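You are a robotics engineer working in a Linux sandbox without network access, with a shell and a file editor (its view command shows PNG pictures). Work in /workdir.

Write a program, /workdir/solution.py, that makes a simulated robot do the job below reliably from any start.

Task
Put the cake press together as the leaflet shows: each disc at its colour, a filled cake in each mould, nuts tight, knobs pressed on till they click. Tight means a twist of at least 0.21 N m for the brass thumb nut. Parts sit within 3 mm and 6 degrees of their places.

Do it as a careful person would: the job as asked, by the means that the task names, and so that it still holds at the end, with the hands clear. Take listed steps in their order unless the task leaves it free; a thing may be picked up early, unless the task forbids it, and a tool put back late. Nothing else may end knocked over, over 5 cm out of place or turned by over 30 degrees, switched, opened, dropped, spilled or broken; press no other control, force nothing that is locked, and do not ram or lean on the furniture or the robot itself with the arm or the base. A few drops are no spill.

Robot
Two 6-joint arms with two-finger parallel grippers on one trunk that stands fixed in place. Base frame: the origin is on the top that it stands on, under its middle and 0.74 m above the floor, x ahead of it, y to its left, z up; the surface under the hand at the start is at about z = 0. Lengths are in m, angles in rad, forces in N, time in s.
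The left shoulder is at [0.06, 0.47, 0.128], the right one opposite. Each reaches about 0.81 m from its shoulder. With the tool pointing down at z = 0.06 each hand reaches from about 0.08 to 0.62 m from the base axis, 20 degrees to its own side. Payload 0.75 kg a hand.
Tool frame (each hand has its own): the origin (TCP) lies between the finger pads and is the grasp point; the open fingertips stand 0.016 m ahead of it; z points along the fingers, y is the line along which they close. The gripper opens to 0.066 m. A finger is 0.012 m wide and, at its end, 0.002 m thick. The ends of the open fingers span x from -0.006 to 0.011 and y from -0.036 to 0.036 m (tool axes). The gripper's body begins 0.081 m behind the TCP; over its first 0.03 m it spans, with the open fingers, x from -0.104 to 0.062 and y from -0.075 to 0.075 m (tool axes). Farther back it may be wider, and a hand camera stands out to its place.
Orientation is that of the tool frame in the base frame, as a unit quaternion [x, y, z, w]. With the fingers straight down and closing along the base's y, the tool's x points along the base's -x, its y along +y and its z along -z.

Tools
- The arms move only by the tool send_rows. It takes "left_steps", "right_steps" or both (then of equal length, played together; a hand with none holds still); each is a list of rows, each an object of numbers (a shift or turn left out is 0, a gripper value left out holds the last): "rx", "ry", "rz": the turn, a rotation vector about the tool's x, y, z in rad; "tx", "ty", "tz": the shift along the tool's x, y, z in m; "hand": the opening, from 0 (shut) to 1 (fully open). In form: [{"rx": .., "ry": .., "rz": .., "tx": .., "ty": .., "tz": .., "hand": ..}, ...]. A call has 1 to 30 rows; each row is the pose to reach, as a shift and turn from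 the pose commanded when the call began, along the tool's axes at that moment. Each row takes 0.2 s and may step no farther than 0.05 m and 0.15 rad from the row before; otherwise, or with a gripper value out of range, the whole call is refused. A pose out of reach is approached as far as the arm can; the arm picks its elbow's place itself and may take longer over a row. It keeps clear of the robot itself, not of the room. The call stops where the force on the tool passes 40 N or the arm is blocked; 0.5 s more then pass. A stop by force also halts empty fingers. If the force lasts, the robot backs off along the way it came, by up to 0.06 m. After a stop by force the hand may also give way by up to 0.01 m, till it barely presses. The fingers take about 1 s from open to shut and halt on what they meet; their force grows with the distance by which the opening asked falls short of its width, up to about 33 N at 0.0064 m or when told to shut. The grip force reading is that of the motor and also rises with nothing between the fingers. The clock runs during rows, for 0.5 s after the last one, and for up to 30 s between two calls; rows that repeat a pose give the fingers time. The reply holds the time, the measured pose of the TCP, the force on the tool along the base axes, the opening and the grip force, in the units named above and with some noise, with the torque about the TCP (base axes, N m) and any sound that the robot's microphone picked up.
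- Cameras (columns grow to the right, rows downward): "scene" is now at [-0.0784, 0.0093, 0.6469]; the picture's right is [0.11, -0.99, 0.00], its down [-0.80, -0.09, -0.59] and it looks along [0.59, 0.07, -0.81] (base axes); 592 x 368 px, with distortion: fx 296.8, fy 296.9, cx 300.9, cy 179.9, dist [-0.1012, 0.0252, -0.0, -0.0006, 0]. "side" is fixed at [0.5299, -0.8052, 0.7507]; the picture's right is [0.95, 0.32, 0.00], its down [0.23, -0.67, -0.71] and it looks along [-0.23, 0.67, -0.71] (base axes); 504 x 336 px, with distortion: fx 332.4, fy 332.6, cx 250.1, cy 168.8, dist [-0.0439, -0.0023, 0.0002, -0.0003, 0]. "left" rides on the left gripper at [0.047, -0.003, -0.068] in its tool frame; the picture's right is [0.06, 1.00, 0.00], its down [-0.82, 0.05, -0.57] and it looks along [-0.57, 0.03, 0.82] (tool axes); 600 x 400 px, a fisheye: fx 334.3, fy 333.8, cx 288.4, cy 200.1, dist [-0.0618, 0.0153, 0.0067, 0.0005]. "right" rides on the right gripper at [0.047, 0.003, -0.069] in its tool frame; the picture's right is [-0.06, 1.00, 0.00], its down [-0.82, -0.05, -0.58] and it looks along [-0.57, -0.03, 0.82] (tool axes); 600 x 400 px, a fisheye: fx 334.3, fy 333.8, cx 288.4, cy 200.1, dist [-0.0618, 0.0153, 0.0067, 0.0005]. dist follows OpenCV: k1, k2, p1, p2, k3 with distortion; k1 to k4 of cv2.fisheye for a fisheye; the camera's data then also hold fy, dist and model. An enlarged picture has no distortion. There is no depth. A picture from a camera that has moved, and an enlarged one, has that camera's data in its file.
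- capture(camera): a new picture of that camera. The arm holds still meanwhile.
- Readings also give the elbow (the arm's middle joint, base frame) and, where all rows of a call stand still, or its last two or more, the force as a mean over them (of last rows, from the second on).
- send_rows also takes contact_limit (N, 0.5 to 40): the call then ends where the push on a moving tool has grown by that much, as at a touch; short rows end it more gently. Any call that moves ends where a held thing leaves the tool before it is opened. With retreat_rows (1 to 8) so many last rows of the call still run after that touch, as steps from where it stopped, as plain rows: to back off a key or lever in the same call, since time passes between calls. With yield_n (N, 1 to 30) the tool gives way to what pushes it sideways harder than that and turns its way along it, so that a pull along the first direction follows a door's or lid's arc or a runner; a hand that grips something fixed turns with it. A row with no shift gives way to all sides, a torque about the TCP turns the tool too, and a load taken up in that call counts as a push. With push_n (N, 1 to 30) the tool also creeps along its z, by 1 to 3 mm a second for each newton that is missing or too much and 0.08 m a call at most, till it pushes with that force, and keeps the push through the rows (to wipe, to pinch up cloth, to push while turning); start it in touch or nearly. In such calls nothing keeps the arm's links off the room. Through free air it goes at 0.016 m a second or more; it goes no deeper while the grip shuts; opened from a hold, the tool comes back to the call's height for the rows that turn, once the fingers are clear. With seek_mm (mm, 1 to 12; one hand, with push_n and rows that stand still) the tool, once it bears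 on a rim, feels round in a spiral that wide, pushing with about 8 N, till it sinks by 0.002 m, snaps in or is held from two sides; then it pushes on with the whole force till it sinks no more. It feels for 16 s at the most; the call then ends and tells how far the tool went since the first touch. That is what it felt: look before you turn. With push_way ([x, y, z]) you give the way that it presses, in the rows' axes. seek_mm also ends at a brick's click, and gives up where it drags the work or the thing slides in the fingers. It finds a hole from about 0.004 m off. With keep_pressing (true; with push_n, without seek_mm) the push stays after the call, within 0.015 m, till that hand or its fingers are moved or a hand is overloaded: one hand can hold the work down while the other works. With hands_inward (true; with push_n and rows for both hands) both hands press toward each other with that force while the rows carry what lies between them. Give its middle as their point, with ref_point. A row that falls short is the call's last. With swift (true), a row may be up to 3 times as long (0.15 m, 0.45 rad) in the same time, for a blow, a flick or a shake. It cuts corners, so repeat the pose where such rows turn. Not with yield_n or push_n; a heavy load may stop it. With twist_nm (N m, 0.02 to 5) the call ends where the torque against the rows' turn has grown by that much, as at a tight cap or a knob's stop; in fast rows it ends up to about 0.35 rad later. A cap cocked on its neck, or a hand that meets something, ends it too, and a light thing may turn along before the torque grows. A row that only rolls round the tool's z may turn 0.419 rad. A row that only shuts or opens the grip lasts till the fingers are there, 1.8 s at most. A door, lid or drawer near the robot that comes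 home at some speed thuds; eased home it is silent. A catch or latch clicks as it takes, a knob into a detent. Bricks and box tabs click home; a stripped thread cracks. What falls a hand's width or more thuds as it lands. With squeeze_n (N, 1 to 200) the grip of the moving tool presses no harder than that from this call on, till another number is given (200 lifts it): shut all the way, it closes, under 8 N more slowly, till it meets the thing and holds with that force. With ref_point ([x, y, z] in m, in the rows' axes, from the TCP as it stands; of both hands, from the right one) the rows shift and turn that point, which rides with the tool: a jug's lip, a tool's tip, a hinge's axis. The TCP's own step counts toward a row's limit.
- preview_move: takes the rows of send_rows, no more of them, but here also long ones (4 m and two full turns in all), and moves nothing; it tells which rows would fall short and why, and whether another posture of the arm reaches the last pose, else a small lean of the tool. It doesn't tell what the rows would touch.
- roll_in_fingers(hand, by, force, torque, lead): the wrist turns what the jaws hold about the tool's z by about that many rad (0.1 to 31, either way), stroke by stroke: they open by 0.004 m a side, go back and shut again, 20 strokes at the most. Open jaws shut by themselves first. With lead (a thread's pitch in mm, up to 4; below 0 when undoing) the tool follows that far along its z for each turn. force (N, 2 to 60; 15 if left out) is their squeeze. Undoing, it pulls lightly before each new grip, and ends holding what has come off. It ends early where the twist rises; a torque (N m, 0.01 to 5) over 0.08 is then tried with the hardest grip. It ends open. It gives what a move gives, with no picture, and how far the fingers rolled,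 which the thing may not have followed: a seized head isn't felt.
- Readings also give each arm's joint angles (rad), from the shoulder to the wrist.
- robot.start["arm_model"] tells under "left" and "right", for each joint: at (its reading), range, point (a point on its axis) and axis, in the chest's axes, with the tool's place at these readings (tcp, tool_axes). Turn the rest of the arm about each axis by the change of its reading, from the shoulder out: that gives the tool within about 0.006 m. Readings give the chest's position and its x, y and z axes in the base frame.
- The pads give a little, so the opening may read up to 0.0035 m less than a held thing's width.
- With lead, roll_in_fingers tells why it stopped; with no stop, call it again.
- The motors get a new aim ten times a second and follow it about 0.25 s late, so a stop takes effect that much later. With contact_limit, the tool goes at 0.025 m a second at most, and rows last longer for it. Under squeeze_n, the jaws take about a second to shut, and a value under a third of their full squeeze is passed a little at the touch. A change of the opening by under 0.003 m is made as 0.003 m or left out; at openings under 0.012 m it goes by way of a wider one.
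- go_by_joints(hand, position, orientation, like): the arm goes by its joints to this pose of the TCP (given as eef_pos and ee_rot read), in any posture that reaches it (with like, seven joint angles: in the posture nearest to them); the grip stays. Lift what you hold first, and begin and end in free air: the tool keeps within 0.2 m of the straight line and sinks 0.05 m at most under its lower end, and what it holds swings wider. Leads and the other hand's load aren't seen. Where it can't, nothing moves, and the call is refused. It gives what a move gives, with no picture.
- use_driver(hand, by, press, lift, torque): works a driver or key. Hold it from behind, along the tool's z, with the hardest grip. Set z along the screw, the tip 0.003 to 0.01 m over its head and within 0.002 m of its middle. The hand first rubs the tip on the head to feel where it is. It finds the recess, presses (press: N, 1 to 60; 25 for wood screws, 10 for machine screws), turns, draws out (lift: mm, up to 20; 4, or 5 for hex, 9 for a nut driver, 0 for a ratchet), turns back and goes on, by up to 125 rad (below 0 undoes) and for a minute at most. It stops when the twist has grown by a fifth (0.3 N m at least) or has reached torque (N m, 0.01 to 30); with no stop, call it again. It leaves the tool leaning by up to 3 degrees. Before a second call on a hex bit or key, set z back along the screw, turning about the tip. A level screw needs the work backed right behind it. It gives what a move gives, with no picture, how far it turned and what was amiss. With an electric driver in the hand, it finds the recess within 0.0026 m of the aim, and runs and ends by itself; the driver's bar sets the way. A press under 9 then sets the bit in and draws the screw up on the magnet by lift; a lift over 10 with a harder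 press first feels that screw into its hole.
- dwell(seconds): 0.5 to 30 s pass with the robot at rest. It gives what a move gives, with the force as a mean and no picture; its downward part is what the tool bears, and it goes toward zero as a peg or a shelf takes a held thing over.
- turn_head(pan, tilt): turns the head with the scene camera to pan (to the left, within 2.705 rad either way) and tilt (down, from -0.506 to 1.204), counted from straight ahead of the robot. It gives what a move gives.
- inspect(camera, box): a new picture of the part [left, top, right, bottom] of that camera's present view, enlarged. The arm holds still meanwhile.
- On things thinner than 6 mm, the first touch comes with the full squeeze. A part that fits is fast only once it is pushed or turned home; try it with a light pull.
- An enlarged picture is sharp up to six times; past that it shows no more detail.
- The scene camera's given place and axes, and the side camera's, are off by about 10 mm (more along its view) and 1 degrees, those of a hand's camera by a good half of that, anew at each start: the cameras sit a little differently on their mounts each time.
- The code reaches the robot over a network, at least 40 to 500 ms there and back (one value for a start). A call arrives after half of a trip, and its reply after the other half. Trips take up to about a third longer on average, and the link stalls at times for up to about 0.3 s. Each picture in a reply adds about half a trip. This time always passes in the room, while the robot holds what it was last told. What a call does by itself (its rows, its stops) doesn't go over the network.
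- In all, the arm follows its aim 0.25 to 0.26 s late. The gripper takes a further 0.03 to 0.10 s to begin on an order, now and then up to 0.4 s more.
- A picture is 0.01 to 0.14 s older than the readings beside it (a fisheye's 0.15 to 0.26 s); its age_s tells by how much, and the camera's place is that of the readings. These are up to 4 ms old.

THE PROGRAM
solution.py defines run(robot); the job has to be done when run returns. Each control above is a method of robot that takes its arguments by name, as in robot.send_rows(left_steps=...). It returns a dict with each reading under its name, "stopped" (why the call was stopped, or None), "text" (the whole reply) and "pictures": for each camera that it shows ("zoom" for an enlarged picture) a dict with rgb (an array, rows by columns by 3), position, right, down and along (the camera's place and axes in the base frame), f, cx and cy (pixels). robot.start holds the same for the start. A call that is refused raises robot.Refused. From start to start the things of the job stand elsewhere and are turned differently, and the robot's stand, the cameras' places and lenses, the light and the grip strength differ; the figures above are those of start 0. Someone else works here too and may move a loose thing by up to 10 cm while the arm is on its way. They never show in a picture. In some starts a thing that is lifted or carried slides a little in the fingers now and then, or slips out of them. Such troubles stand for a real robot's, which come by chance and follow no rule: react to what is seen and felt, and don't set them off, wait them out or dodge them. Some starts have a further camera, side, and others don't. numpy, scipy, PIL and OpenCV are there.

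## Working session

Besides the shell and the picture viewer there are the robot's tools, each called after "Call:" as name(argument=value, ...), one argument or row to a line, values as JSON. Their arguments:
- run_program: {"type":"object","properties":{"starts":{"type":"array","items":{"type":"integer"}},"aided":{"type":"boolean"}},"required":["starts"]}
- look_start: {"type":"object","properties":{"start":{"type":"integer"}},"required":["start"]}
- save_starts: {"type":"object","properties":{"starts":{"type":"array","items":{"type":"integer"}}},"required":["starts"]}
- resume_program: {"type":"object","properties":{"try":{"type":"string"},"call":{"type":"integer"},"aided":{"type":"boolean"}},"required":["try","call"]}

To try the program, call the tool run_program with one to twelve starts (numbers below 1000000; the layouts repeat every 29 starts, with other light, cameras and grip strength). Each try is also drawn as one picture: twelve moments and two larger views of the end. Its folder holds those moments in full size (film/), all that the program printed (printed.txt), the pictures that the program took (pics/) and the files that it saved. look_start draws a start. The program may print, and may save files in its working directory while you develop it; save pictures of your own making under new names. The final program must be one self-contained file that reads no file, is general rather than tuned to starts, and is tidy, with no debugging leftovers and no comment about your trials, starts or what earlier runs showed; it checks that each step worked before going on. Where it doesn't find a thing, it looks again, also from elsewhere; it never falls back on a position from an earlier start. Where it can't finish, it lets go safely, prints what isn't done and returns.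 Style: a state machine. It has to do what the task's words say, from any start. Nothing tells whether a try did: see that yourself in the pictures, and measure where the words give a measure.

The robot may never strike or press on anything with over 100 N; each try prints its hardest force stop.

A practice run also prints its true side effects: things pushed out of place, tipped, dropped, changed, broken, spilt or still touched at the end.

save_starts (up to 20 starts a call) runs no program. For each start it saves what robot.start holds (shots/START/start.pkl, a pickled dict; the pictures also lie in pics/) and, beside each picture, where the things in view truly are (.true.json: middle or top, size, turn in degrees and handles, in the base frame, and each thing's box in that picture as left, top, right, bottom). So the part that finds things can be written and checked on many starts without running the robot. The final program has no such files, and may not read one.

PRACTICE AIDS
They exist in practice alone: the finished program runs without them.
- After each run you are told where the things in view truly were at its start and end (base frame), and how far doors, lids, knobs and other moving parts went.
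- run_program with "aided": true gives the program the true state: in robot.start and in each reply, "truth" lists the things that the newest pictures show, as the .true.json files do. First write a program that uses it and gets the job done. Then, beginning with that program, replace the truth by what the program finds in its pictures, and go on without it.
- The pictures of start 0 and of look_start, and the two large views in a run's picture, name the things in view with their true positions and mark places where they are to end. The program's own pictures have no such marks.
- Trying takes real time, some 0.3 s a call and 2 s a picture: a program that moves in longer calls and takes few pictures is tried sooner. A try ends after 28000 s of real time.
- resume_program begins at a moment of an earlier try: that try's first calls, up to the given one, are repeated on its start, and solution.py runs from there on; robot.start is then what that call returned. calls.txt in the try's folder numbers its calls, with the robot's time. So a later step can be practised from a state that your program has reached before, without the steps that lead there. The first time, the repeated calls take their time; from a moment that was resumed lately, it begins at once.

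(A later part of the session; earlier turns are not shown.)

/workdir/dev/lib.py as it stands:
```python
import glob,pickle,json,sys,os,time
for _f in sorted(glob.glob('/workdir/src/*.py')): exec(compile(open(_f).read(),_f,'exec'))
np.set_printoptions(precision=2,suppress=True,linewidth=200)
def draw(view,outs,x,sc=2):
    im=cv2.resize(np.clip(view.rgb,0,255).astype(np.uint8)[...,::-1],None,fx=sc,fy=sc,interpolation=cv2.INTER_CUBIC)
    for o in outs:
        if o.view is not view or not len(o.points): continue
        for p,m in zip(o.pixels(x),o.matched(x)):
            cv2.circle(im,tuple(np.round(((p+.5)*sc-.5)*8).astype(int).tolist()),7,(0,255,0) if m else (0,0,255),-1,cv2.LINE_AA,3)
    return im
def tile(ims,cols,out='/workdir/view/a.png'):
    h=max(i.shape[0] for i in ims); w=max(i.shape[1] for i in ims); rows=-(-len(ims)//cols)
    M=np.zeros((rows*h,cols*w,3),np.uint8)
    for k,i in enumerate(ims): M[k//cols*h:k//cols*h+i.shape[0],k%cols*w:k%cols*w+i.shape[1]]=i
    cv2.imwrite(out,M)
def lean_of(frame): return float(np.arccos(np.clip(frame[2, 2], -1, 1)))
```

```bash
cd /workdir; cat src/35_measure.py; sed -n 158,240p src/25_parts.py
```

```text
SURE = 0.7   # a match that leaves no doubt about what is seen
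COCKED = 9 * DEG
GOLDEN_ANGLE = 2.39996   # steps of this turn spread evenly round a circle


def visible_edges(thing, view, others):
    """The thing's edges, in the room's frame, that the view shows past the other things."""
    eye = view.camera[:3, 3]
    points, tangents = thing.shape.outline(apply(inverse(thing.frame), eye))
    points, tangents = apply(thing.frame, points), tangents @ thing.frame[:3, :3].T
    seen = view.shows(view.project(points))
    for other in others:
        if other is not thing and seen.any():
            back = inverse(other.frame)
            seen[seen] = ~other.shape.hides(apply(back, eye), apply(back, points[seen]), 1.5 * MM)
    return np.hstack([points, tangents])[seen]


def span(limit, step):
    return np.arange(-round(limit / step), round(limit / step) + 1) * step


def twists(**spans):
    """All twists that combine the given values of x, y, z, rx, ry and rz."""
    values = [spans.get(name, (0,)) for name in ("x", "y", "z", "rx", "ry", "rz")]
    return np.array(list(itertools.product(*values)), float)


def register(things, view, pivot, spread, others=(), trials=None, blur=2.0, tries=1):
    """The motion that brings the things to where the view shows them.

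    They may shift along and turn about the pivot's axes, each by about its spread. The fit
    begins with the trial twists that look most like the picture. Returns the motion, the
    share of the outline that the picture bears out, and the twist's covariance.
    """
    others = [other for other in others if other not in things]
    spread = np.maximum(spread, 1e-7)
    before, back = inverse(view.camera) @ pivot, inverse(pivot)

    def motion(twist):
        return pivot @ nudged(np.eye(4), twist) @ back

    def outline_at(twist):
        moved = [thing.moved(motion(twist)) for thing in things]
        edges = np.vstack([visible_edges(thing, view, moved + others) for thing in moved])
        undo = back @ inverse(motion(twist))
        return Outline(view, apply(undo, edges[:, :3]), edges[:, 3:] @ undo[:3, :3].T,
                       lambda unknowns: before @ nudged(np.eye(4), unknowns))

    starts = [np.zeros(6)]
    if trials is not None:
        outline = outline_at(starts[0]).thinned(200)
        if len(outline.points):
            starts = outline.promising(trials, blur, tries)
    best = np.eye(4), 0.0, np.diag(spread ** 2)
    roughness = things[0].shape.roughness
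    for twist in starts:
        for reaches in ((2.5 * blur, 2 * blur, 1.5 * blur, 3), (3, 2, 2, 1.5)):
            outline = outline_at(twist)
            twist, covariance = fit([outline], twist, spread, np.maximum(reaches, 1.5 * roughness ** 2))
        if len(outline.points) >= 12:
            match = outline.matched(twist, 1.2 * roughness).sum() / (len(outline.points) + 6)
            if match > best[1]:
                best = motion(twist), match, covariance
    return best


def measure(thing, view, spread, others=(), axes=None, **search):
    """The thing where the view shows it; it turns about its own origin."""
    motion, match, _ = register([thing], view, pose(axes, thing.place), spread, others, **search)
    return replace(thing.moved(motion), match=match)


def nut_by_lobes(nut, view, spread, axes=None, **spans):
    """The nut where a view from close by shows its lobes. It is sought over the spans, at any turn."""
    seen = measure(replace(nut, shape=LOBED_NUT), view, (*spread, 0.5), axes=axes,
                   trials=twists(rz=span(12 * DEG, 6 * DEG), **spans), tries=4)
    return replace(seen, shape=nut.shape)


def best_of(sights):
    return max(sights, key=lambda seen: seen.match)


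def shows_pattern(disc, view):
    """Whether the face that a disc turns upward has the fine relief of a pattern."""
    steps = span(0.02, 0.0004)
    grid = np.dstack([*np.meshgrid(steps, steps), np.full((len(steps), len(steps)), 0.006)])
    face = np.log(sample(view.rgb, view.project(disc.centre + grid)).sum(-1) + 10)
    relief = np.abs(cv2.GaussianBlur(face, (0, 0), 1) - cv2.GaussianBlur(face, (0, 0), 3))
    return np.percentile(relief[np.abs(length(grid[..., :2]) - 0.015) < 0.004], 85) > 0.02


def shows_dome(cake, view):
    """Whether a cake is widest low down, as it is when it lies on its flat base."""
    guess, shifts = replace(cake, frame=upright(*(cake.centre - CAKE.middle))), span(0.004, 0.001)
    seen = measure(guess, view, (0.01, 0.01, 0.02, 0, 0, 0), tries=3,
                   trials=twists(x=shifts, y=shifts, z=np.arange(0, 0.009, 0.002)))
    return seen.place[2] < guess.place[2] + 0.0028


def face_up(part, view):
    """Whether a disc or a cake that lies flat has its top upward. From afar they pass for upright."""
    if not view.close_to(part.centre):
        return True
    if part.kind is DISC:
        return shows_pattern(part, view)
    steep = unit(view.camera[:3, 3] - part.centre)[2] > 0.82
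    return shows_dome(part, view) if steep else not part.fallen


def sharpened(part, view):
    """The measured part with what only a view from close by tells: a nut's lobes, or which face is up."""
    if part.kind is NUT and view.close_to(part.centre):
        return best_of([part, nut_by_lobes(part, view, (0.0005, 0.0005, 0.0005, 0, 0), part.frame[:3, :3])])
    if part.kind in (DISC, CAKE) and not part.on_side and part.fallen == face_up(part, view):
        return replace(part, frame=part.frame @ pose(rotation([np.pi, 0, 0]), part.kind.height * UP))
    return part


def floor_at(x, y, things):
    """The height of the flat surface on which a part would rest at a spot."""
    return max((z for z in (TRAY_FLOOR, BAR.height, DISC.seat) for thing in things
                if thing.distance([x, y, z - MM]) < 0), default=0)


def best_rest(part, view, others):
    """The part in that of its resting poses on a flat floor near its place which the view bears out best."""
    x, y, _ = part.centre
    shifts, sights = span(0.012, 0.002), []
    for frame in part.kind.resting_poses((x, y, floor_at(x, y, others)), 20):
        guess = replace(part, frame=frame)
        trials = twists(x=shifts, y=shifts, rz=span(7 * DEG * guess.on_side, 7 * DEG))
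        motion, match, _ = register([guess], view, upright(x, y), (0.01, 0.01, 0, 0, 0, 0.3 * guess.on_side),
                                    others, trials, blur=2.5, tries=1 if guess.on_side else 3)
        sights.append(replace(guess.moved(motion), match=match))
    return best_of(sights)


def gaps_under(part, shifts, things):
    """How far the part stays from the table and the things after each of the shifts."""
    points = part_balls(part)[:, :3] + np.reshape(shifts, (-1, 1, 3))
    return np.min([points[..., 2], *(thing.distance(points) for thing in things)], (0, 2))


def set_on(part, eye, things):
    """The part, moved along the line of sight till it touches the table or one of the things."""
    sight = part.centre - eye
    shifts = np.arange(-0.03, 0.06, MM)[:, None] * sight / sight[2]
    sunk = np.maximum(-gaps_under(part, shifts, things), 0)
    return replace(part, frame=shifted(part.frame, shifts[(shifts[:, 2] + 10 * sunk).argmin()]))


def best_slant(part, view, others):
    """The part at whatever slant the view bears out best, as when it leans on one of the others."""
    kind, centre, eye = part.kind, part.centre, view.camera[:3, 3]
    shifts = twists(x=span(0.014, 0.002), y=span(0.014, 0.002))[:, :3] @ view.camera[:3, :3].T
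    offsets = view.project(centre + shifts) - view.project(centre)
    blur, guesses = max(2, round(length(offsets[1] - offsets[0]) / 2)), []
    for index, height in enumerate(np.linspace(1, -1, 400)):
        turn = rotation(GOLDEN_ANGLE * index * UP) @ rotation([np.arccos(height), 0, 0])
        guess = replace(part, frame=pose(turn, centre - turn @ kind.middle))
        if view.close_to(centre):
            guess = set_on(guess, eye, others)
        edges = visible_edges(guess, view, ())
        outline = Outline(view, edges[:, :3], edges[:, 3:], inverse).thinned(100)
        if len(edges):
            pixels, normals = outline.drawn(view.camera)
            scores = view.agreement(pixels + offsets[:, None], normals, blur).mean(1)
            guesses.append(replace(guess, frame=shifted(guess.frame, shifts[scores.argmax()]), match=scores.max()))
    sights = []
    for guess in sorted(guesses, key=lambda guess: -guess.match)[:12]:
        motion, match, _ = register([guess], view, pose(guess.frame[:3, :3], guess.centre),
                                    (0.006, 0.006, 0.006, 0.15, 0.15, 0), others, blur=blur)
        seen = replace(guess.moved(motion), match=match)
        if not view.close_to(centre):
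            seen = set_on(seen, eye, others)
        elif abs(gaps_under(seen, 0 * UP, others)[0]) > 0.004:
            seen.match = 0
        sights.append(seen)
    return best_of(sights)


def best_pose(part, view, others):
    """The part as the view shows it: at rest on a flat floor, unless it clearly leans on something near it."""
    plain = view.without_relief() if part.kind is DISC and view.close_to(part.centre) else view
    resting = sharpened(best_rest(part, plain, others), view)
    near = [other for other in others if other.distance(part.centre) < max(part.kind.height, part.kind.width)]
    if resting.match > 0.8 or not near:
        return resting
    leaning = sharpened(best_slant(part, plain, near), view)
    return leaning if leaning.match > max(resting.match + 0.12, 0.6) else resting


def part_in_fingers(part, view, tool):
    """The held part where the view shows it: as it was grasped, unless it has clearly slid or turned."""
    kind, axes = part.kind, tool[:3, :3]
    if kind is CAKE:
        return measure(part, view, (0.003, 0, 0, 0, 0, 0), axes=axes, trials=twists(x=span(0.004, 0.0005)))
    if kind is NUT:
        axes = axes_of(part.axis, axes[:, 1])
        sights = [nut_by_lobes(part, view, (0.003, 0.0005, 0, 0, 0), axes, x=span(0.002, 0.0005)),
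                  nut_by_lobes(part, view, (0.005, 0.0005, 0.01, 0.01, 0.3), axes,
                               x=span(0.008, 0.001), z=span(0.006, 0.002), ry=span(0.42, 0.07))]
    else:
        yaw = 0.02 * (kind is BAR)
        slides = twists(x=span(0.005, 0.0005), z=np.arange(-0.002, max(kind.height - kind.hold, 0.0145), MM))
        slides[:, 0] -= slides[:, 2] * axes[2, 0]
        sights = [measure(part, view, (0.003, 0.001 * (kind is BAR), 0, 0, 0, yaw), axes=axes),
                  *(measure(part, view, (0.005, 0.0005, 0.02, 0.005, 0.1, yaw), axes=axes, trials=trials, tries=3)
                    for trials in (None, slides))]
    best = sights[0]
    for count, seen in enumerate(sights[1:], 1):
        if seen.distance(apply(tool, PAD)) < 0 and seen.match > best_of(sights[:count]).match + 0.1:
            best = seen
    return best


def nut_on_stud(nut, seat, view):
    """The nut on the stud of that seat, where the view shows it: straight, unless it clearly hangs askew."""
    nut = replace(nut, frame=upright(*seat[:2, 3], nut.place[2]))
    shifts, tilts = span(0.001, 0.001), span(0.56, 0.07)
    straight = nut_by_lobes(nut, view, (0.001, 0.001, 0.01, 0, 0), x=shifts, y=shifts, z=span(0.005, 0.001))
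    if straight.match > SURE:
        return straight
    askew = nut_by_lobes(nut, view, (0.003, 0.003, 0.01, 0.3, 0.3), x=2 * shifts, y=2 * shifts, z=3 * shifts,
                         rx=tilts, ry=tilts)
    return askew if askew.tilt > COCKED and askew.match > straight.match + 0.08 else straight


def cake_in(mould, view):
    """The cake that lies in the mould, where the view shows it, or None if the mould is empty."""
    cake = Thing(SUNK_CAKE, upright(*mould.place[:2], CAKE.seat), CAKE)
    colour = colour_at(view, apply(cake.frame, Shape().circle(12, 24).points))
    if colour.max() < 0.3 or hue_gap(colour, PASTRY) > 0.07:
        return None
    return measure(cake, view.unshaded(), (0.003, 0.003, 0, 0, 0, 0), [Thing(MOULD_MOUTH, mould.frame)],
                   trials=twists(x=span(0.004, 0.001), y=span(0.004, 0.001)))


def colour_at(view, points):
    """The median colour at points of the room, with the table's wood as the measure."""
    pixels = view.project(np.reshape(points, (1, -1, 3)))
    return np.median(sample(view.rgb, pixels)[0], 0) * view.gain


def hue_gap(colour, other):
    """The angle between two colours, whatever their brightness."""
    return float(np.arccos(np.clip(unit(np.add(colour, 0.02)) @ unit(np.add(other, 0.02)), -1, 1)))


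def colour_of(part, view):
    radius, height = (0.018, 0.012) if part.kind is BAR else part.kind.ring
    if part.fallen:
        height = part.kind.middle[2]
    return colour_at(view, apply(part.frame, Shape().circle(0.65 * radius / MM, height / MM).points))


def colour_suits(kind, colour):
    """Whether a part of this kind can have that colour."""
    bright = colour.max()
    glints = bright > 0.95
    return {DISC: bright > 0.25 and colour.min() < 0.7 * bright and hue_gap(colour, WOOD) > 0.15,
            MOULD: 0.1 < bright < 0.75 and hue_gap(colour, WOOD) < 0.25,
            CAKE: bright > 0.5 and hue_gap(colour, PASTRY) < 0.08,
            PLUNGER: bright > 0.65 and hue_gap(colour, (1, 0.95, 0.86)) < 0.1,
            BAR: bright > 0.35 and hue_gap(colour, (1, 0.96, 0.9)) < 0.12,
            NUT: bright > 0.25 and hue_gap(colour, (0.8, 0.67, 0.27)) < 0.2 + 0.1 * glints
            and (glints or hue_gap(colour, WOOD) > 0.08),
            KNOB: bright < 0.45 and hue_gap(colour, (1, 0.95, 0.88)) < 0.15}[kind]


def from_above(views):
    """The table as views from one eye show it, redrawn at a millimetre a pixel."""
    eye = views[0].camera[:3, 3]
    low, high = TABLE[0] - 0.03, TABLE[1] + 0.05
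    xs, ys = (np.arange(high[axis], low[axis], -MM) for axis in (0, 1))
    grid = np.dstack([*np.meshgrid(xs, ys, indexing="ij"), np.zeros((len(xs), len(ys)))])
    rgb, depth = np.zeros(grid.shape, np.float32), np.zeros(grid.shape[:2])
    for view in views:
        pixels = view.project(grid)
        inside = np.minimum(pixels, view.size - 1 - pixels).min(-1) * view.shows(pixels, 1)
        better = inside > depth
        rgb[better], depth[better] = sample(view.rgb, pixels)[better], inside[better]
    plan = View({"rgb": rgb, "f": eye[2] / MM, "position": eye,
                 "cx": (high[1] - eye[1]) / MM, "cy": (high[0] - eye[0]) / MM,
                 "right": (0, -1, 0), "down": (-1, 0, 0), "along": (0, 0, -1)}, blur=0.3)
    plan.blocked = cv2.dilate(np.uint8(depth <= 0), np.ones((5, 5))) > 0
    return plan


def ring_centres(plan, radius, height, count):
    """Where the table from above looks most like a circle of that radius and height."""
    eye = plan.camera[:3, 3]
    size = radius / MM * eye[2] / (eye[2] - height)
    x, y = np.meshgrid(*[span(size + 6, 1)] * 2)
    band = np.exp(-0.5 * ((np.hypot(x, y) - size) / 2) ** 2)
    angle = 2 * np.arctan2(y, x)
    score = sum(cv2.filter2D(plan.directions(1.0)[..., index], -1, band * wave(angle))
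< truncated lines 302-314 >
..."
    rows, columns = np.nonzero(mask & ~plan.blocked)
    points = plan.on_level(np.c_[columns, rows], 0)
    free = on_table(points + (0.02, 0, 0), 0.04)
    for thing in things:
        back = inverse(thing.frame)
        free[free] = ~thing.shape.hides(apply(back, plan.camera[:3, 3]), apply(back, points[free]), 0.004)
    mask = np.zeros_like(mask)
    mask[rows[free], columns[free]] = True
    return mask


def strange_spots(plan, things, count=8):
    """Where the plan shows something on the table that is neither bare wood nor one of the things."""
    not_wood = unit(plan.rgb * plan.gain + 0.02) @ unit(WOOD + 0.02) < np.cos(0.09)
    cover = np.float32(unexplained(plan, not_wood, things) | not_wood & plan.changed)
    cover = cv2.GaussianBlur(cover, (0, 0), 10) - cv2.GaussianBlur(cover, (0, 0), 30)
    rows, columns = np.nonzero((cover == cv2.dilate(cover, np.ones((21, 21)))) & (cover > 0.2))
    best = np.argsort(-cover[rows, columns])[:count]
    return plan.on_level(np.c_[columns[best], rows[best]], 0.018)


def recognised(part, plan):
    """Whether the part's outline and colour are good enough for its kind. Notes its colour."""
    part.colour = colour_of(part, plan)
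    shades = (1, 0.6) if part.on_side else (1,)
    return part.match > 0.45 and any(colour_suits(part.kind, part.colour / shade) for shade in shades)


def find_upright(plan, kind, fixtures):
    """What looks like parts of a kind that stand on the table or on one of the fixtures."""
    radius, height = kind.ring
    floor = TRAY_FLOOR * (kind is CAKE and all(thing.shape is not TRAY for thing in fixtures))
    trials = twists(x=span(0.008, 0.002), y=span(0.008, 0.002))
    if kind is BAR:
        trials = twists(rz=span(np.pi / 2, 0.5 * DEG))
    found = []
    for x, y, _ in ring_centres(plan, radius, floor + height, 200):
        part = Thing(kind.shape, upright(x, y, floor or floor_at(x, y, fixtures)), kind)
        known = any(other.match > SURE and other.distance(part.place + 0.006 * UP) < 0 for other in found)
        if not known and on_table(part.place) and colour_suits(kind, colour_of(part, plan)):
            part = measure(part, plan, (0.01, 0.01, 0, 0, 0, 3 * (kind is BAR)), fixtures, trials=trials, tries=3)
            if recognised(part, plan):
                found.append(part)
    return found


def find_strays(plan, kinds, things):
    """What looks like parts of these kinds, however they lie, where the known things don't explain the plan."""
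    parts = [best_pose(Thing(kind.shape, pose(place=spot - kind.middle), kind), plan, things)
             for spot in strange_spots(plan, things) for kind in kinds]
    return [part for part in parts if recognised(part, plan)]

@dataclass(eq=False)
class Thing:
    """A shape at a pose in the room."""

    shape: Shape
    frame: np.ndarray
    kind: Kind = None
    colour: np.ndarray = None
    match: float = 0.0   # the share of its outline that a picture bore out

    @property
    def place(self):
        return self.frame[:3, 3]

    @property
    def centre(self):
        return apply(self.frame, self.kind.middle)

    @property
    def axis(self):
        return self.frame[:3, 2]

    @property
    def tilt(self):
        return np.arccos(np.clip(self.frame[2, 2], -1, 1))

    @property
    def fallen(self):
        return self.frame[2, 2] < 0.8

    @property
    def on_side(self):
        return abs(self.frame[2, 2]) < 0.8

    def moved(self, motion):
        return replace(self, frame=motion @ self.frame)

    def distance(self, points):
        return self.shape.distance(apply(inverse(self.frame), points))


def balls_in(xs, ys, zs, radius):
    """Balls (x, y, z, radius) that fill a box given in millimetres."""
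    axes = [np.linspace(low + 0.7 * radius, high - 0.7 * radius, max(2, round((high - low) / radius / 1.5)))
            for low, high in (xs, ys, zs)]
    return np.array([(*centre, radius) for centre in itertools.product(*axes)]) * MM


def part_balls(part):
    """Balls that fill a part, in the frame that its pose is given in."""
    balls = [balls_in(*(box.T / MM), 6) for box in part.shape.boxes]
    for _, _, radius, low, high, _ in part.shape.cylinders:
        for z in np.linspace(low, high, int((high - low) / 0.012) + 2):
            rim = Shape(12).circle(radius / MM, z / MM).points
            balls.append(np.c_[rim, np.zeros(len(rim))])
    balls = np.vstack(balls)
    return np.c_[apply(part.frame, balls[:, :3]), balls[:, 3]]
103:063: rocking centres cakes to <=1 mm. Deleted old ck/ov pkl (16 GB; keep workspace small). 064 = self-contained (src_064) unaided 145-156
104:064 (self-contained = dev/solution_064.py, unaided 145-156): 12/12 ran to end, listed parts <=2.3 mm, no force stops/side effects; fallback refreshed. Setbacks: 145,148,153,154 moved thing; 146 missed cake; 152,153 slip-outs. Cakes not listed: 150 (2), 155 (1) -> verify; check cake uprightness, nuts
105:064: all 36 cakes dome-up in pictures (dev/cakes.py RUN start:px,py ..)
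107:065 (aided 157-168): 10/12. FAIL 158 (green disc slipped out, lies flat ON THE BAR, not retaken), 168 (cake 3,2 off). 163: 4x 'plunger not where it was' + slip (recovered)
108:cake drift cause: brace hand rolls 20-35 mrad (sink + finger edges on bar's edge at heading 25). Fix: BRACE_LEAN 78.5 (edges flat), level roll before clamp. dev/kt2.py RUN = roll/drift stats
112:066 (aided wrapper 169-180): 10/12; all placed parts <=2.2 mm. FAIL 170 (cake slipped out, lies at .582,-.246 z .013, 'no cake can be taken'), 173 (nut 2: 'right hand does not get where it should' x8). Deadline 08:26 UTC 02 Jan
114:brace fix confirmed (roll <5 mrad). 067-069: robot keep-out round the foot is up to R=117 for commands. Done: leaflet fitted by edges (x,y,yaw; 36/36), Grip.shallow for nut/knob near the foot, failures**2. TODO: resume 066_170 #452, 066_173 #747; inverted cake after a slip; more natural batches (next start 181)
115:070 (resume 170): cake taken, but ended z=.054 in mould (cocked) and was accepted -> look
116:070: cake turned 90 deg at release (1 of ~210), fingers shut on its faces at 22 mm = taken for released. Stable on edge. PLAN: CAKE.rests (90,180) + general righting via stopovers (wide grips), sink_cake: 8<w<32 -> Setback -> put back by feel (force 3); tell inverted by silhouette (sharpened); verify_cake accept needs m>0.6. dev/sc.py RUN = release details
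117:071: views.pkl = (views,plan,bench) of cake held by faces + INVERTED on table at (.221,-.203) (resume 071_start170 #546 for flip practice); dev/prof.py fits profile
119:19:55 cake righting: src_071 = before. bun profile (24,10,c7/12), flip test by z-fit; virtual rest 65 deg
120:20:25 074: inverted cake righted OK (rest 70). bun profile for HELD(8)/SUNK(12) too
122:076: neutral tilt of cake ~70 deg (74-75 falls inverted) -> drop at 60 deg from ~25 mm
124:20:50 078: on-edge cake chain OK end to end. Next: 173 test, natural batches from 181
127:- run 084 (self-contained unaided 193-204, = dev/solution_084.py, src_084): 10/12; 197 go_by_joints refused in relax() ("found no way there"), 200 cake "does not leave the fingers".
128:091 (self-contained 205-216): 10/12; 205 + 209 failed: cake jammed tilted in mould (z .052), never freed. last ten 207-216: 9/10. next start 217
```

```bash
cd /workdir/dev; cat peek.py; cat wrapper.py; cat harness.py; cat script.py; sed -n 470,505p ../runs/091_start205/calls.txt
```

```text
def run(robot):
    r=robot.start
    for t in r.get('truth',[]):
        if any(k in t['name'] for k in('plunger','bar','cake','nut','mould')): print(t['name'],t['centre'],t.get('yaw'),t.get('tilt'))
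    for k in('left_eef_pos','left_contact_force','left_moment','left_gripper_width'): print(k,r[k])
import sys; sys.path.insert(0,'/workdir/dev')
from harness import *
def run(robot):
    ck=open('/workdir/dev/resume.txt').read().split()
    A,spy=begin(robot,glob.glob(rundir(ck[0])+'/ck/%s*'%ck[1])[0] if ck and robot.start.get('clock',1)>0 else None)
    exec(open('/workdir/dev/script.py').read(),dict(globals(),A=A,spy=spy))
"""Development wrapper: log.txt, overlays (ov/), checkpoints (ck/NCALL_STATE.pkl)."""
import sys; sys.path.insert(0,'/workdir/dev')
import lib,io,traceback
from lib import *
CONST={k:v for k,v in vars(lib).items() if isinstance(v,(Kind,Shape))}
CONST.update({k.name+'.shape':k.shape for k in KINDS})
LEVELS={}
class P(pickle.Pickler):
    def persistent_id(s,o):
        if isinstance(o,Spy): return 'robot'
        if isinstance(o,lib.State): return 'State.'+o.name
        if isinstance(o,np.ndarray) and o.ndim==3 and o.shape[0]>800 and o.min()<0:
            f=LEVELS.get(id(o))
            if not f: f=LEVELS[id(o)]='/workdir/view/levels_%d.npy'%time.time_ns(); np.save(f,o.astype(np.float16))
            return f
        for k,v in CONST.items():
            if v is o: return k
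class U(pickle.Unpickler):
    robot=None
    def persistent_load(s,k):
        if k.endswith('.npy'):
            if k not in LEVELS: LEVELS[k]=np.load(k).astype(np.float32); LEVELS[id(LEVELS[k])]=k
            return LEVELS[k]
        return s.robot if k=='robot' else lib.State[k[6:]] if k.startswith('State.') else CONST[k]
def save(o,f): P(open(f,'wb')).dump(o)
def load(f,robot=None): u=U(open(f,'rb')); u.robot=robot; return u.load()
LOGF=None
def log(*a):
    print(*a,file=LOGF or sys.stdout,flush=True)
def f1(v): return '['+' '.join('%.1f'%x for x in np.ravel(v))+']'
KNOWN=('stops so far','clock','left_','right_','chest','head pan','left joints','right joints')
class Spy:
    def __init__(s,robot,n=0): s.r=robot; s.n=n; s.start=robot.start; s.Refused=robot.Refused; s.clock=0; s.truth=None; s.replies=[]
    def __getattr__(s,name):
        def call(**kw):
            r=getattr(s.r,name)(**kw); s.n+=name!='preview_move'; s.clock=r.get('clock',s.clock); s.last=r
            if r.get('truth') and r.get('pictures'): s.truth=r['truth']
            s.replies.append((s.n,name,kw,{k:v for k,v in r.items() if k!='pictures'}))
            if name not in('capture','inspect'):
                x=[l for l in r['text'].split('\n') if l.strip() and not l.startswith(KNOWN)]
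                if x: log('    #%d %s:'%(s.n,name),' / '.join(x)[:600])
            return r
        return call
_reg=lib.register; NOV=[0]
def register(things,view,pivot,spread,others=(),trials=None,blur=2.0,tries=1):
    r=_reg(things,view,pivot,spread,others,trials,blur,tries)
    if view.size[0]<1000 and LOGF and not QUIET[0] and sys._getframe(1).f_code.co_name!='best_rest':
        NOV[0]+=1; t=things[0]; name=t.kind.name if t.kind else 'plate' if len(things)==1 else 'all'
        log('    ov%d %s %s m=%.2f'%(NOV[0],sys._getframe(2 if sys._getframe(1).f_code.co_name=='measure' else 1).f_code.co_name,name,r[1]),f1(difference(inverse(pivot)@r[0]@pivot,np.eye(4))*1000))
        cv2.imwrite('ov/%d.jpg'%NOV[0],overlay(things,view,r[0],others))
        v=object.__new__(View); v.__dict__.update(view.__dict__,_directions={},rgb=view.rgb.astype(np.float16))
        save((things,v,pivot,spread,others,trials,blur,tries),'ov/%d.pkl'%NOV[0])
    return r
QUIET=[False]
def loadov(f):
    a=list(load(f)); a[1].rgb=a[1].rgb.astype(np.float32); return a
def overlay(things,view,motion,others,sc=1):
    mv=[t.moved(motion) for t in things]; oth=[o for o in others if o not in things]
    e=np.vstack([visible_edges(t,view,mv+oth) for t in mv])
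    return draw(view,[Outline(view,e[:,:3],e[:,3:],lambda x:inverse(view.camera))],0,sc)
lib.register=register
def begin(robot,ck=None):
    global LOGF
    LOGF=open('log.txt','w')
    for d in('ov','ck'):
        t='/tmp/dev_runs/%s_%d/%s'%(os.path.basename(os.getcwd()),time.time(),d); os.makedirs(t,exist_ok=True); os.symlink(t,d)
    if ck:
        spy=Spy(robot,int(os.path.basename(ck).split('_')[0])); A,spy.start=load(ck,spy)
        upgrade(A)
        for k,v in dict(failures=Counter(),nudges=0,tight=False,unchecked=set()).items(): A.__dict__.setdefault(k,v)
    else: spy=Spy(robot); A=Assembly(spy)
    return A,spy
def go(A,spy,until=lambda A:False):
    try:
        while A.state is not State.DONE and not until(A):
            st=A.state; slim={'pictures':{'scene':spy.start['pictures']['scene']}}
            save((A,slim),'ck/%04d_%s.pkl'%(spy.n,st.name)); t=time.process_time(); n=spy.n
            so=sys.stdout; sys.stdout=buf=io.StringIO()
            try: A.step()
            finally: sys.stdout=so
            if buf.getvalue(): print(buf.getvalue(),end=''); log('!!',buf.getvalue().strip())
            x=''
            if st is State.CHOOSE and A.state is State.APPROACH:
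                T=A.transfer; x='%s %d %s %s from %s lean %.0f cost %.1f'%(A.job[0].name,A.job[1],T.pick.arm.hand,'final' if T.final else 'to '+f1(T.goal[:2,3]*1000),f1(T.part.place*1000),180-lean_of(T.pick.tool)/DEG,T.cost)
            elif A.arm and A.arm.held: x='w=%.1f part-goal %s'%(A.arm.opening*1000,f1(((A.arm.tool@A.arm.held.frame)[:3,3]-A.transfer.goal[:3,3])*1000))
            elif st in(State.VERIFY,State.VERIFY_CAKE): x='part-goal %s tilt %.1f'%(f1((A.transfer.part.place-A.transfer.goal[:3,3])*1000),lean_of(A.transfer.part.frame)/DEG)+' '+truth_near(spy,A.job[0].name,A.transfer.goal[:3,3]+A.job[0].height/2*UP)
            log('%s%s #%d t=%.0f cpu=%.1f'%('' if st is State.CHOOSE else '  ',st.name,n,spy.clock,time.process_time()-t),x)
        save((A,{'pictures':{'scene':spy.start['pictures']['scene']}}),'ck/%04d_END.pkl'%spy.n)
    except Exception: log(traceback.format_exc()); print(traceback.format_exc()[-600:])
    pickle.dump(spy.replies,open('replies.pkl','wb'))
def rundir(n): return sorted(glob.glob('/workdir/runs/%s*'%n.rstrip('/')))[0]
def picture(run,n):
    f=[f for f in glob.glob(rundir(run)+'/pics/%03d_*.json'%n) if 'true' not in f][0]
    d=json.load(open(f)); d['rgb']=cv2.imread(f[:-4]+'png')[...,::-1]; return d
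def replies(run): return {n:(name,kw,r) for n,name,kw,r in pickle.load(open(rundir(run)+'/replies.pkl','rb'))}
class Replay:
    """Feeds the zoom pictures of a run, from call n on."""
    def __init__(s,run,n=0):
        s.run=run; s.ns=sorted(int(os.path.basename(f).split('_')[0]) for f in glob.glob(rundir(run)+'/pics/*zoom*.png')); s.ns=[k for k in s.ns if k>n]
        s.start={'pictures':{'scene':dict(json.load(open('/workdir/start0/pics/000_scene.json')),rgb=np.zeros((368,592,3)))}}
    def inspect(s,**kw): return {'pictures':{'zoom':picture(s.run,s.ns.pop(0))}}
def showplan(plan,things,out='/workdir/view/a.png',sc=1):
    im=overlay(things,plan,np.eye(4),[]); cv2.imwrite(out,cv2.resize(im,None,fx=sc,fy=sc,interpolation=cv2.INTER_AREA))
def truth_near(spy,name,near):
    T=spy.truth['things'] if isinstance(spy.truth,dict) else spy.truth or []
    c=sorted([t for t in T if name in t['name']],key=lambda t:length(np.array(t['centre'])-near))
    return 'TRUE %s tilt %s'%(f1((np.array(c[0]['centre'])-near)*1000),c[0]['tilt']) if c else ''
def upgrade(A):
    if A.transfer: A.transfer.__dict__.setdefault('grip',Grip(A.transfer.part.kind,getattr(A.transfer,'lean',0.0)))
    for a in A.arms: a.__dict__.setdefault('clicked',False)
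    A.bench.__dict__.setdefault('first_levels',None); A.bench.__dict__.setdefault('ghosts',[])
    if not any(t.shape is MAST for t in A.bench.furniture): A.bench.furniture.append(Thing(MAST,MAST_POSE))
    return A
def ckpt(run,pat): return upgrade(load(sorted(glob.glob('/workdir/runs/%s/ck/*%s*'%(run,pat)))[0])[0])
def at_job(run,job):
    for f in sorted(glob.glob('/workdir/runs/%s/ck/*CHOOSE*'%run)):
        A=load(f)[0]
        if len(A.bench.seated)==JOBS.index(job): return upgrade(A)
def pic_of_call(run,call):
    R=replies(run); ns=sorted({int(os.path.basename(f).split('_')[0]) for f in glob.glob(rundir(run)+'/pics/*.png')}-{0})
    calls=[n for n in sorted(R) if R[n][0] in('capture','inspect')]; assert len(ns)==len(calls),(len(ns),len(calls))
    return picture(run,ns[calls.index(call)])
go(A,spy)
470 919.0 s capture
471 920.9 s send_rows
472 923.3 s send_rows
473 925.7 s send_rows
474 928.1 s send_rows
475 930.8 s send_rows
476 931.5 s go_by_joints
477 934.2 s send_rows
478 934.2 s capture
479 937.4 s send_rows
480 939.0 s send_rows
481 941.1 s send_rows
482 942.3 s send_rows
483 945.1 s send_rows
484 946.3 s send_rows
485 948.9 s send_rows
486 950.0 s send_rows
487 952.9 s send_rows
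488 954.0 s send_rows
489 956.4 s send_rows
490 957.8 s send_rows
491 959.2 s send_rows
492 960.8 s send_rows
493 963.2 s send_rows
494 965.1 s send_rows
495 965.9 s go_by_joints
496 968.1 s send_rows
497 968.2 s capture
498 970.1 s send_rows
499 972.9 s send_rows
500 975.4 s send_rows
501 977.8 s send_rows
502 980.9 s send_rows
503 981.7 s go_by_joints
504 984.3 s send_rows
505 984.4 s capture
```

```bash
cd /workdir/dev; python - <<'E'
import cv2,numpy as np,glob
ims=[]
for run,n in (('091_start205',349),('091_start205',412),('091_start205',482),('091_start205',501),('091_start205',447),('091_start205',429)):
    f=glob.glob('../runs/%s/pics/%03d_*.png'%(run,n))[0]; im=cv2.imread(f)[10:210,180:400]
    im=cv2.resize(im,None,fx=2.7,fy=2.7,interpolation=cv2.INTER_CUBIC); cv2.putText(im,str(n),(5,20),0,.7,(0,255,255),2); ims.append(im)
cv2.imwrite('../view/a.png',np.vstack([np.hstack(ims[:3]),np.hstack(ims[3:])]))
E
```

```text
(no output)
```

View /workdir/view/a.png

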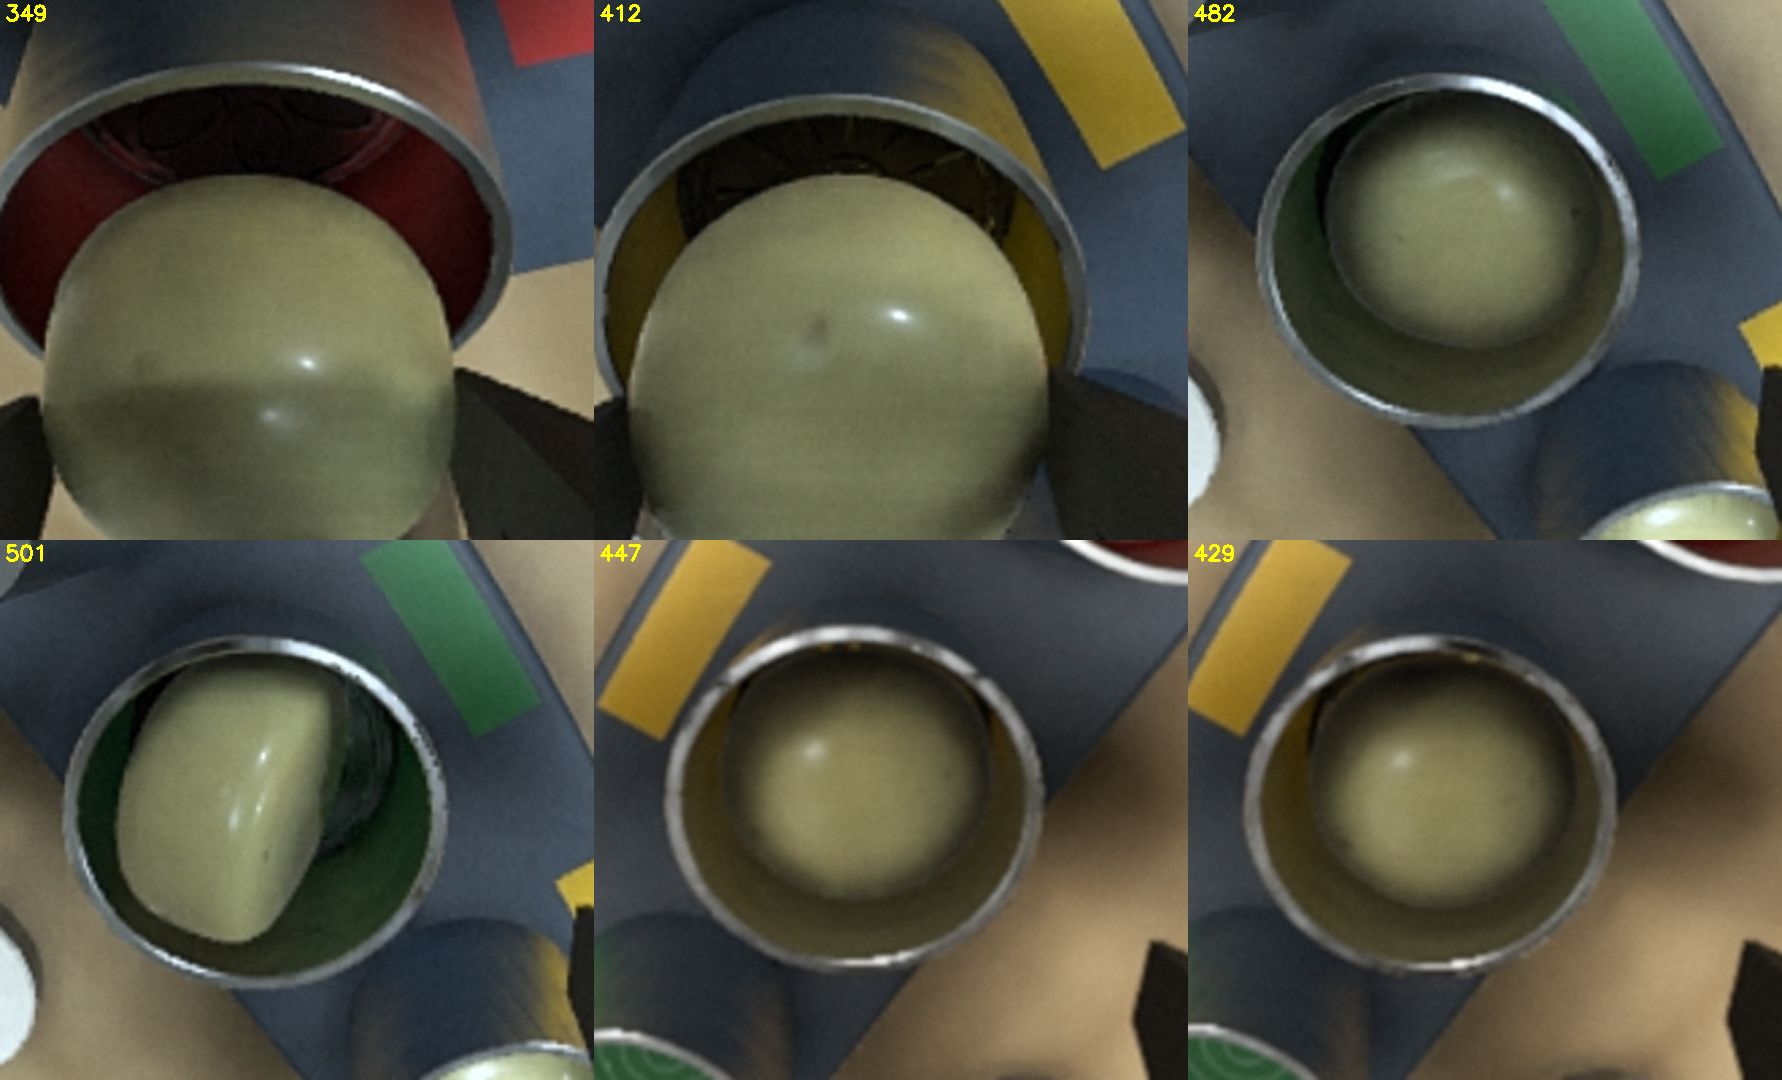

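```bash
cd /workdir; cp dev/wrapper.py solution.py; : > dev/resume.txt; echo "go(A,spy,lambda A: (CAKE,2) in A.bench.seated or A.setbacks[A.job]>=3 or spy.n>560)" > dev/script.py; rm -rf runs/08[0-3]_* runs/06* runs/07*; ls runs | head -50; grep -n "" runs/091_start209/calls.txt | sed -n 485,530p | cut -d: -f2
```

```text
003_start2
004_start2
005_start2
006_start2
006_start31
006_start60
007_start10
007_start2
007_start60
008_start13
008_start21
008_start24
008_start9
009_start9
010_start9
011_start9
012_start9
013_start9
014_start9
015_start9
016_start9
017_start9
018_start9
019_start9
020_start9
021_start9
022_start0
022_start1
022_start3
022_start4
023_start1
024_start1
025_start1
026_start1
027_start1
028_start1
029_start1
030_start11
030_start12
030_start14
030_start16
030_start18
030_start2
030_start21
030_start28
030_start5
030_start6
030_start7
030_start8
031_start12
485 1033.2 s send_rows
486 1035.0 s send_rows
487 1037.4 s send_rows
488 1038.8 s send_rows
489 1041.4 s send_rows
490 1042.8 s send_rows
491 1046.1 s send_rows
492 1047.5 s send_rows
493 1050.2 s send_rows
494 1051.6 s send_rows
495 1054.0 s send_rows
496 1055.4 s send_rows
497 1058.2 s send_rows
498 1060.2 s send_rows
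499 1061.3 s go_by_joints
500 1063.7 s send_rows
501 1064.0 s capture
502 1066.2 s send_rows
503 1068.9 s send_rows
504 1071.5 s send_rows
505 1074.2 s send_rows
506 1076.9 s send_rows
507 1077.9 s go_by_joints
508 1080.5 s send_rows
509 1081.0 s capture
510 1084.3 s send_rows
511 1086.1 s send_rows
512 1088.7 s send_rows
513 1090.1 s send_rows
514 1092.7 s send_rows
515 1094.2 s send_rows
516 1097.0 s send_rows
517 1098.5 s send_rows
518 1101.0 s send_rows
519 1102.4 s send_rows
520 1105.0 s send_rows
521 1106.4 s send_rows
522 1109.1 s send_rows
523 1111.0 s send_rows
524 1112.0 s go_by_joints
525 1114.5 s send_rows
526 1114.8 s capture
527 1117.0 s send_rows
528 1119.4 s send_rows
529 1122.0 s send_rows
530 1124.7 s send_rows
```

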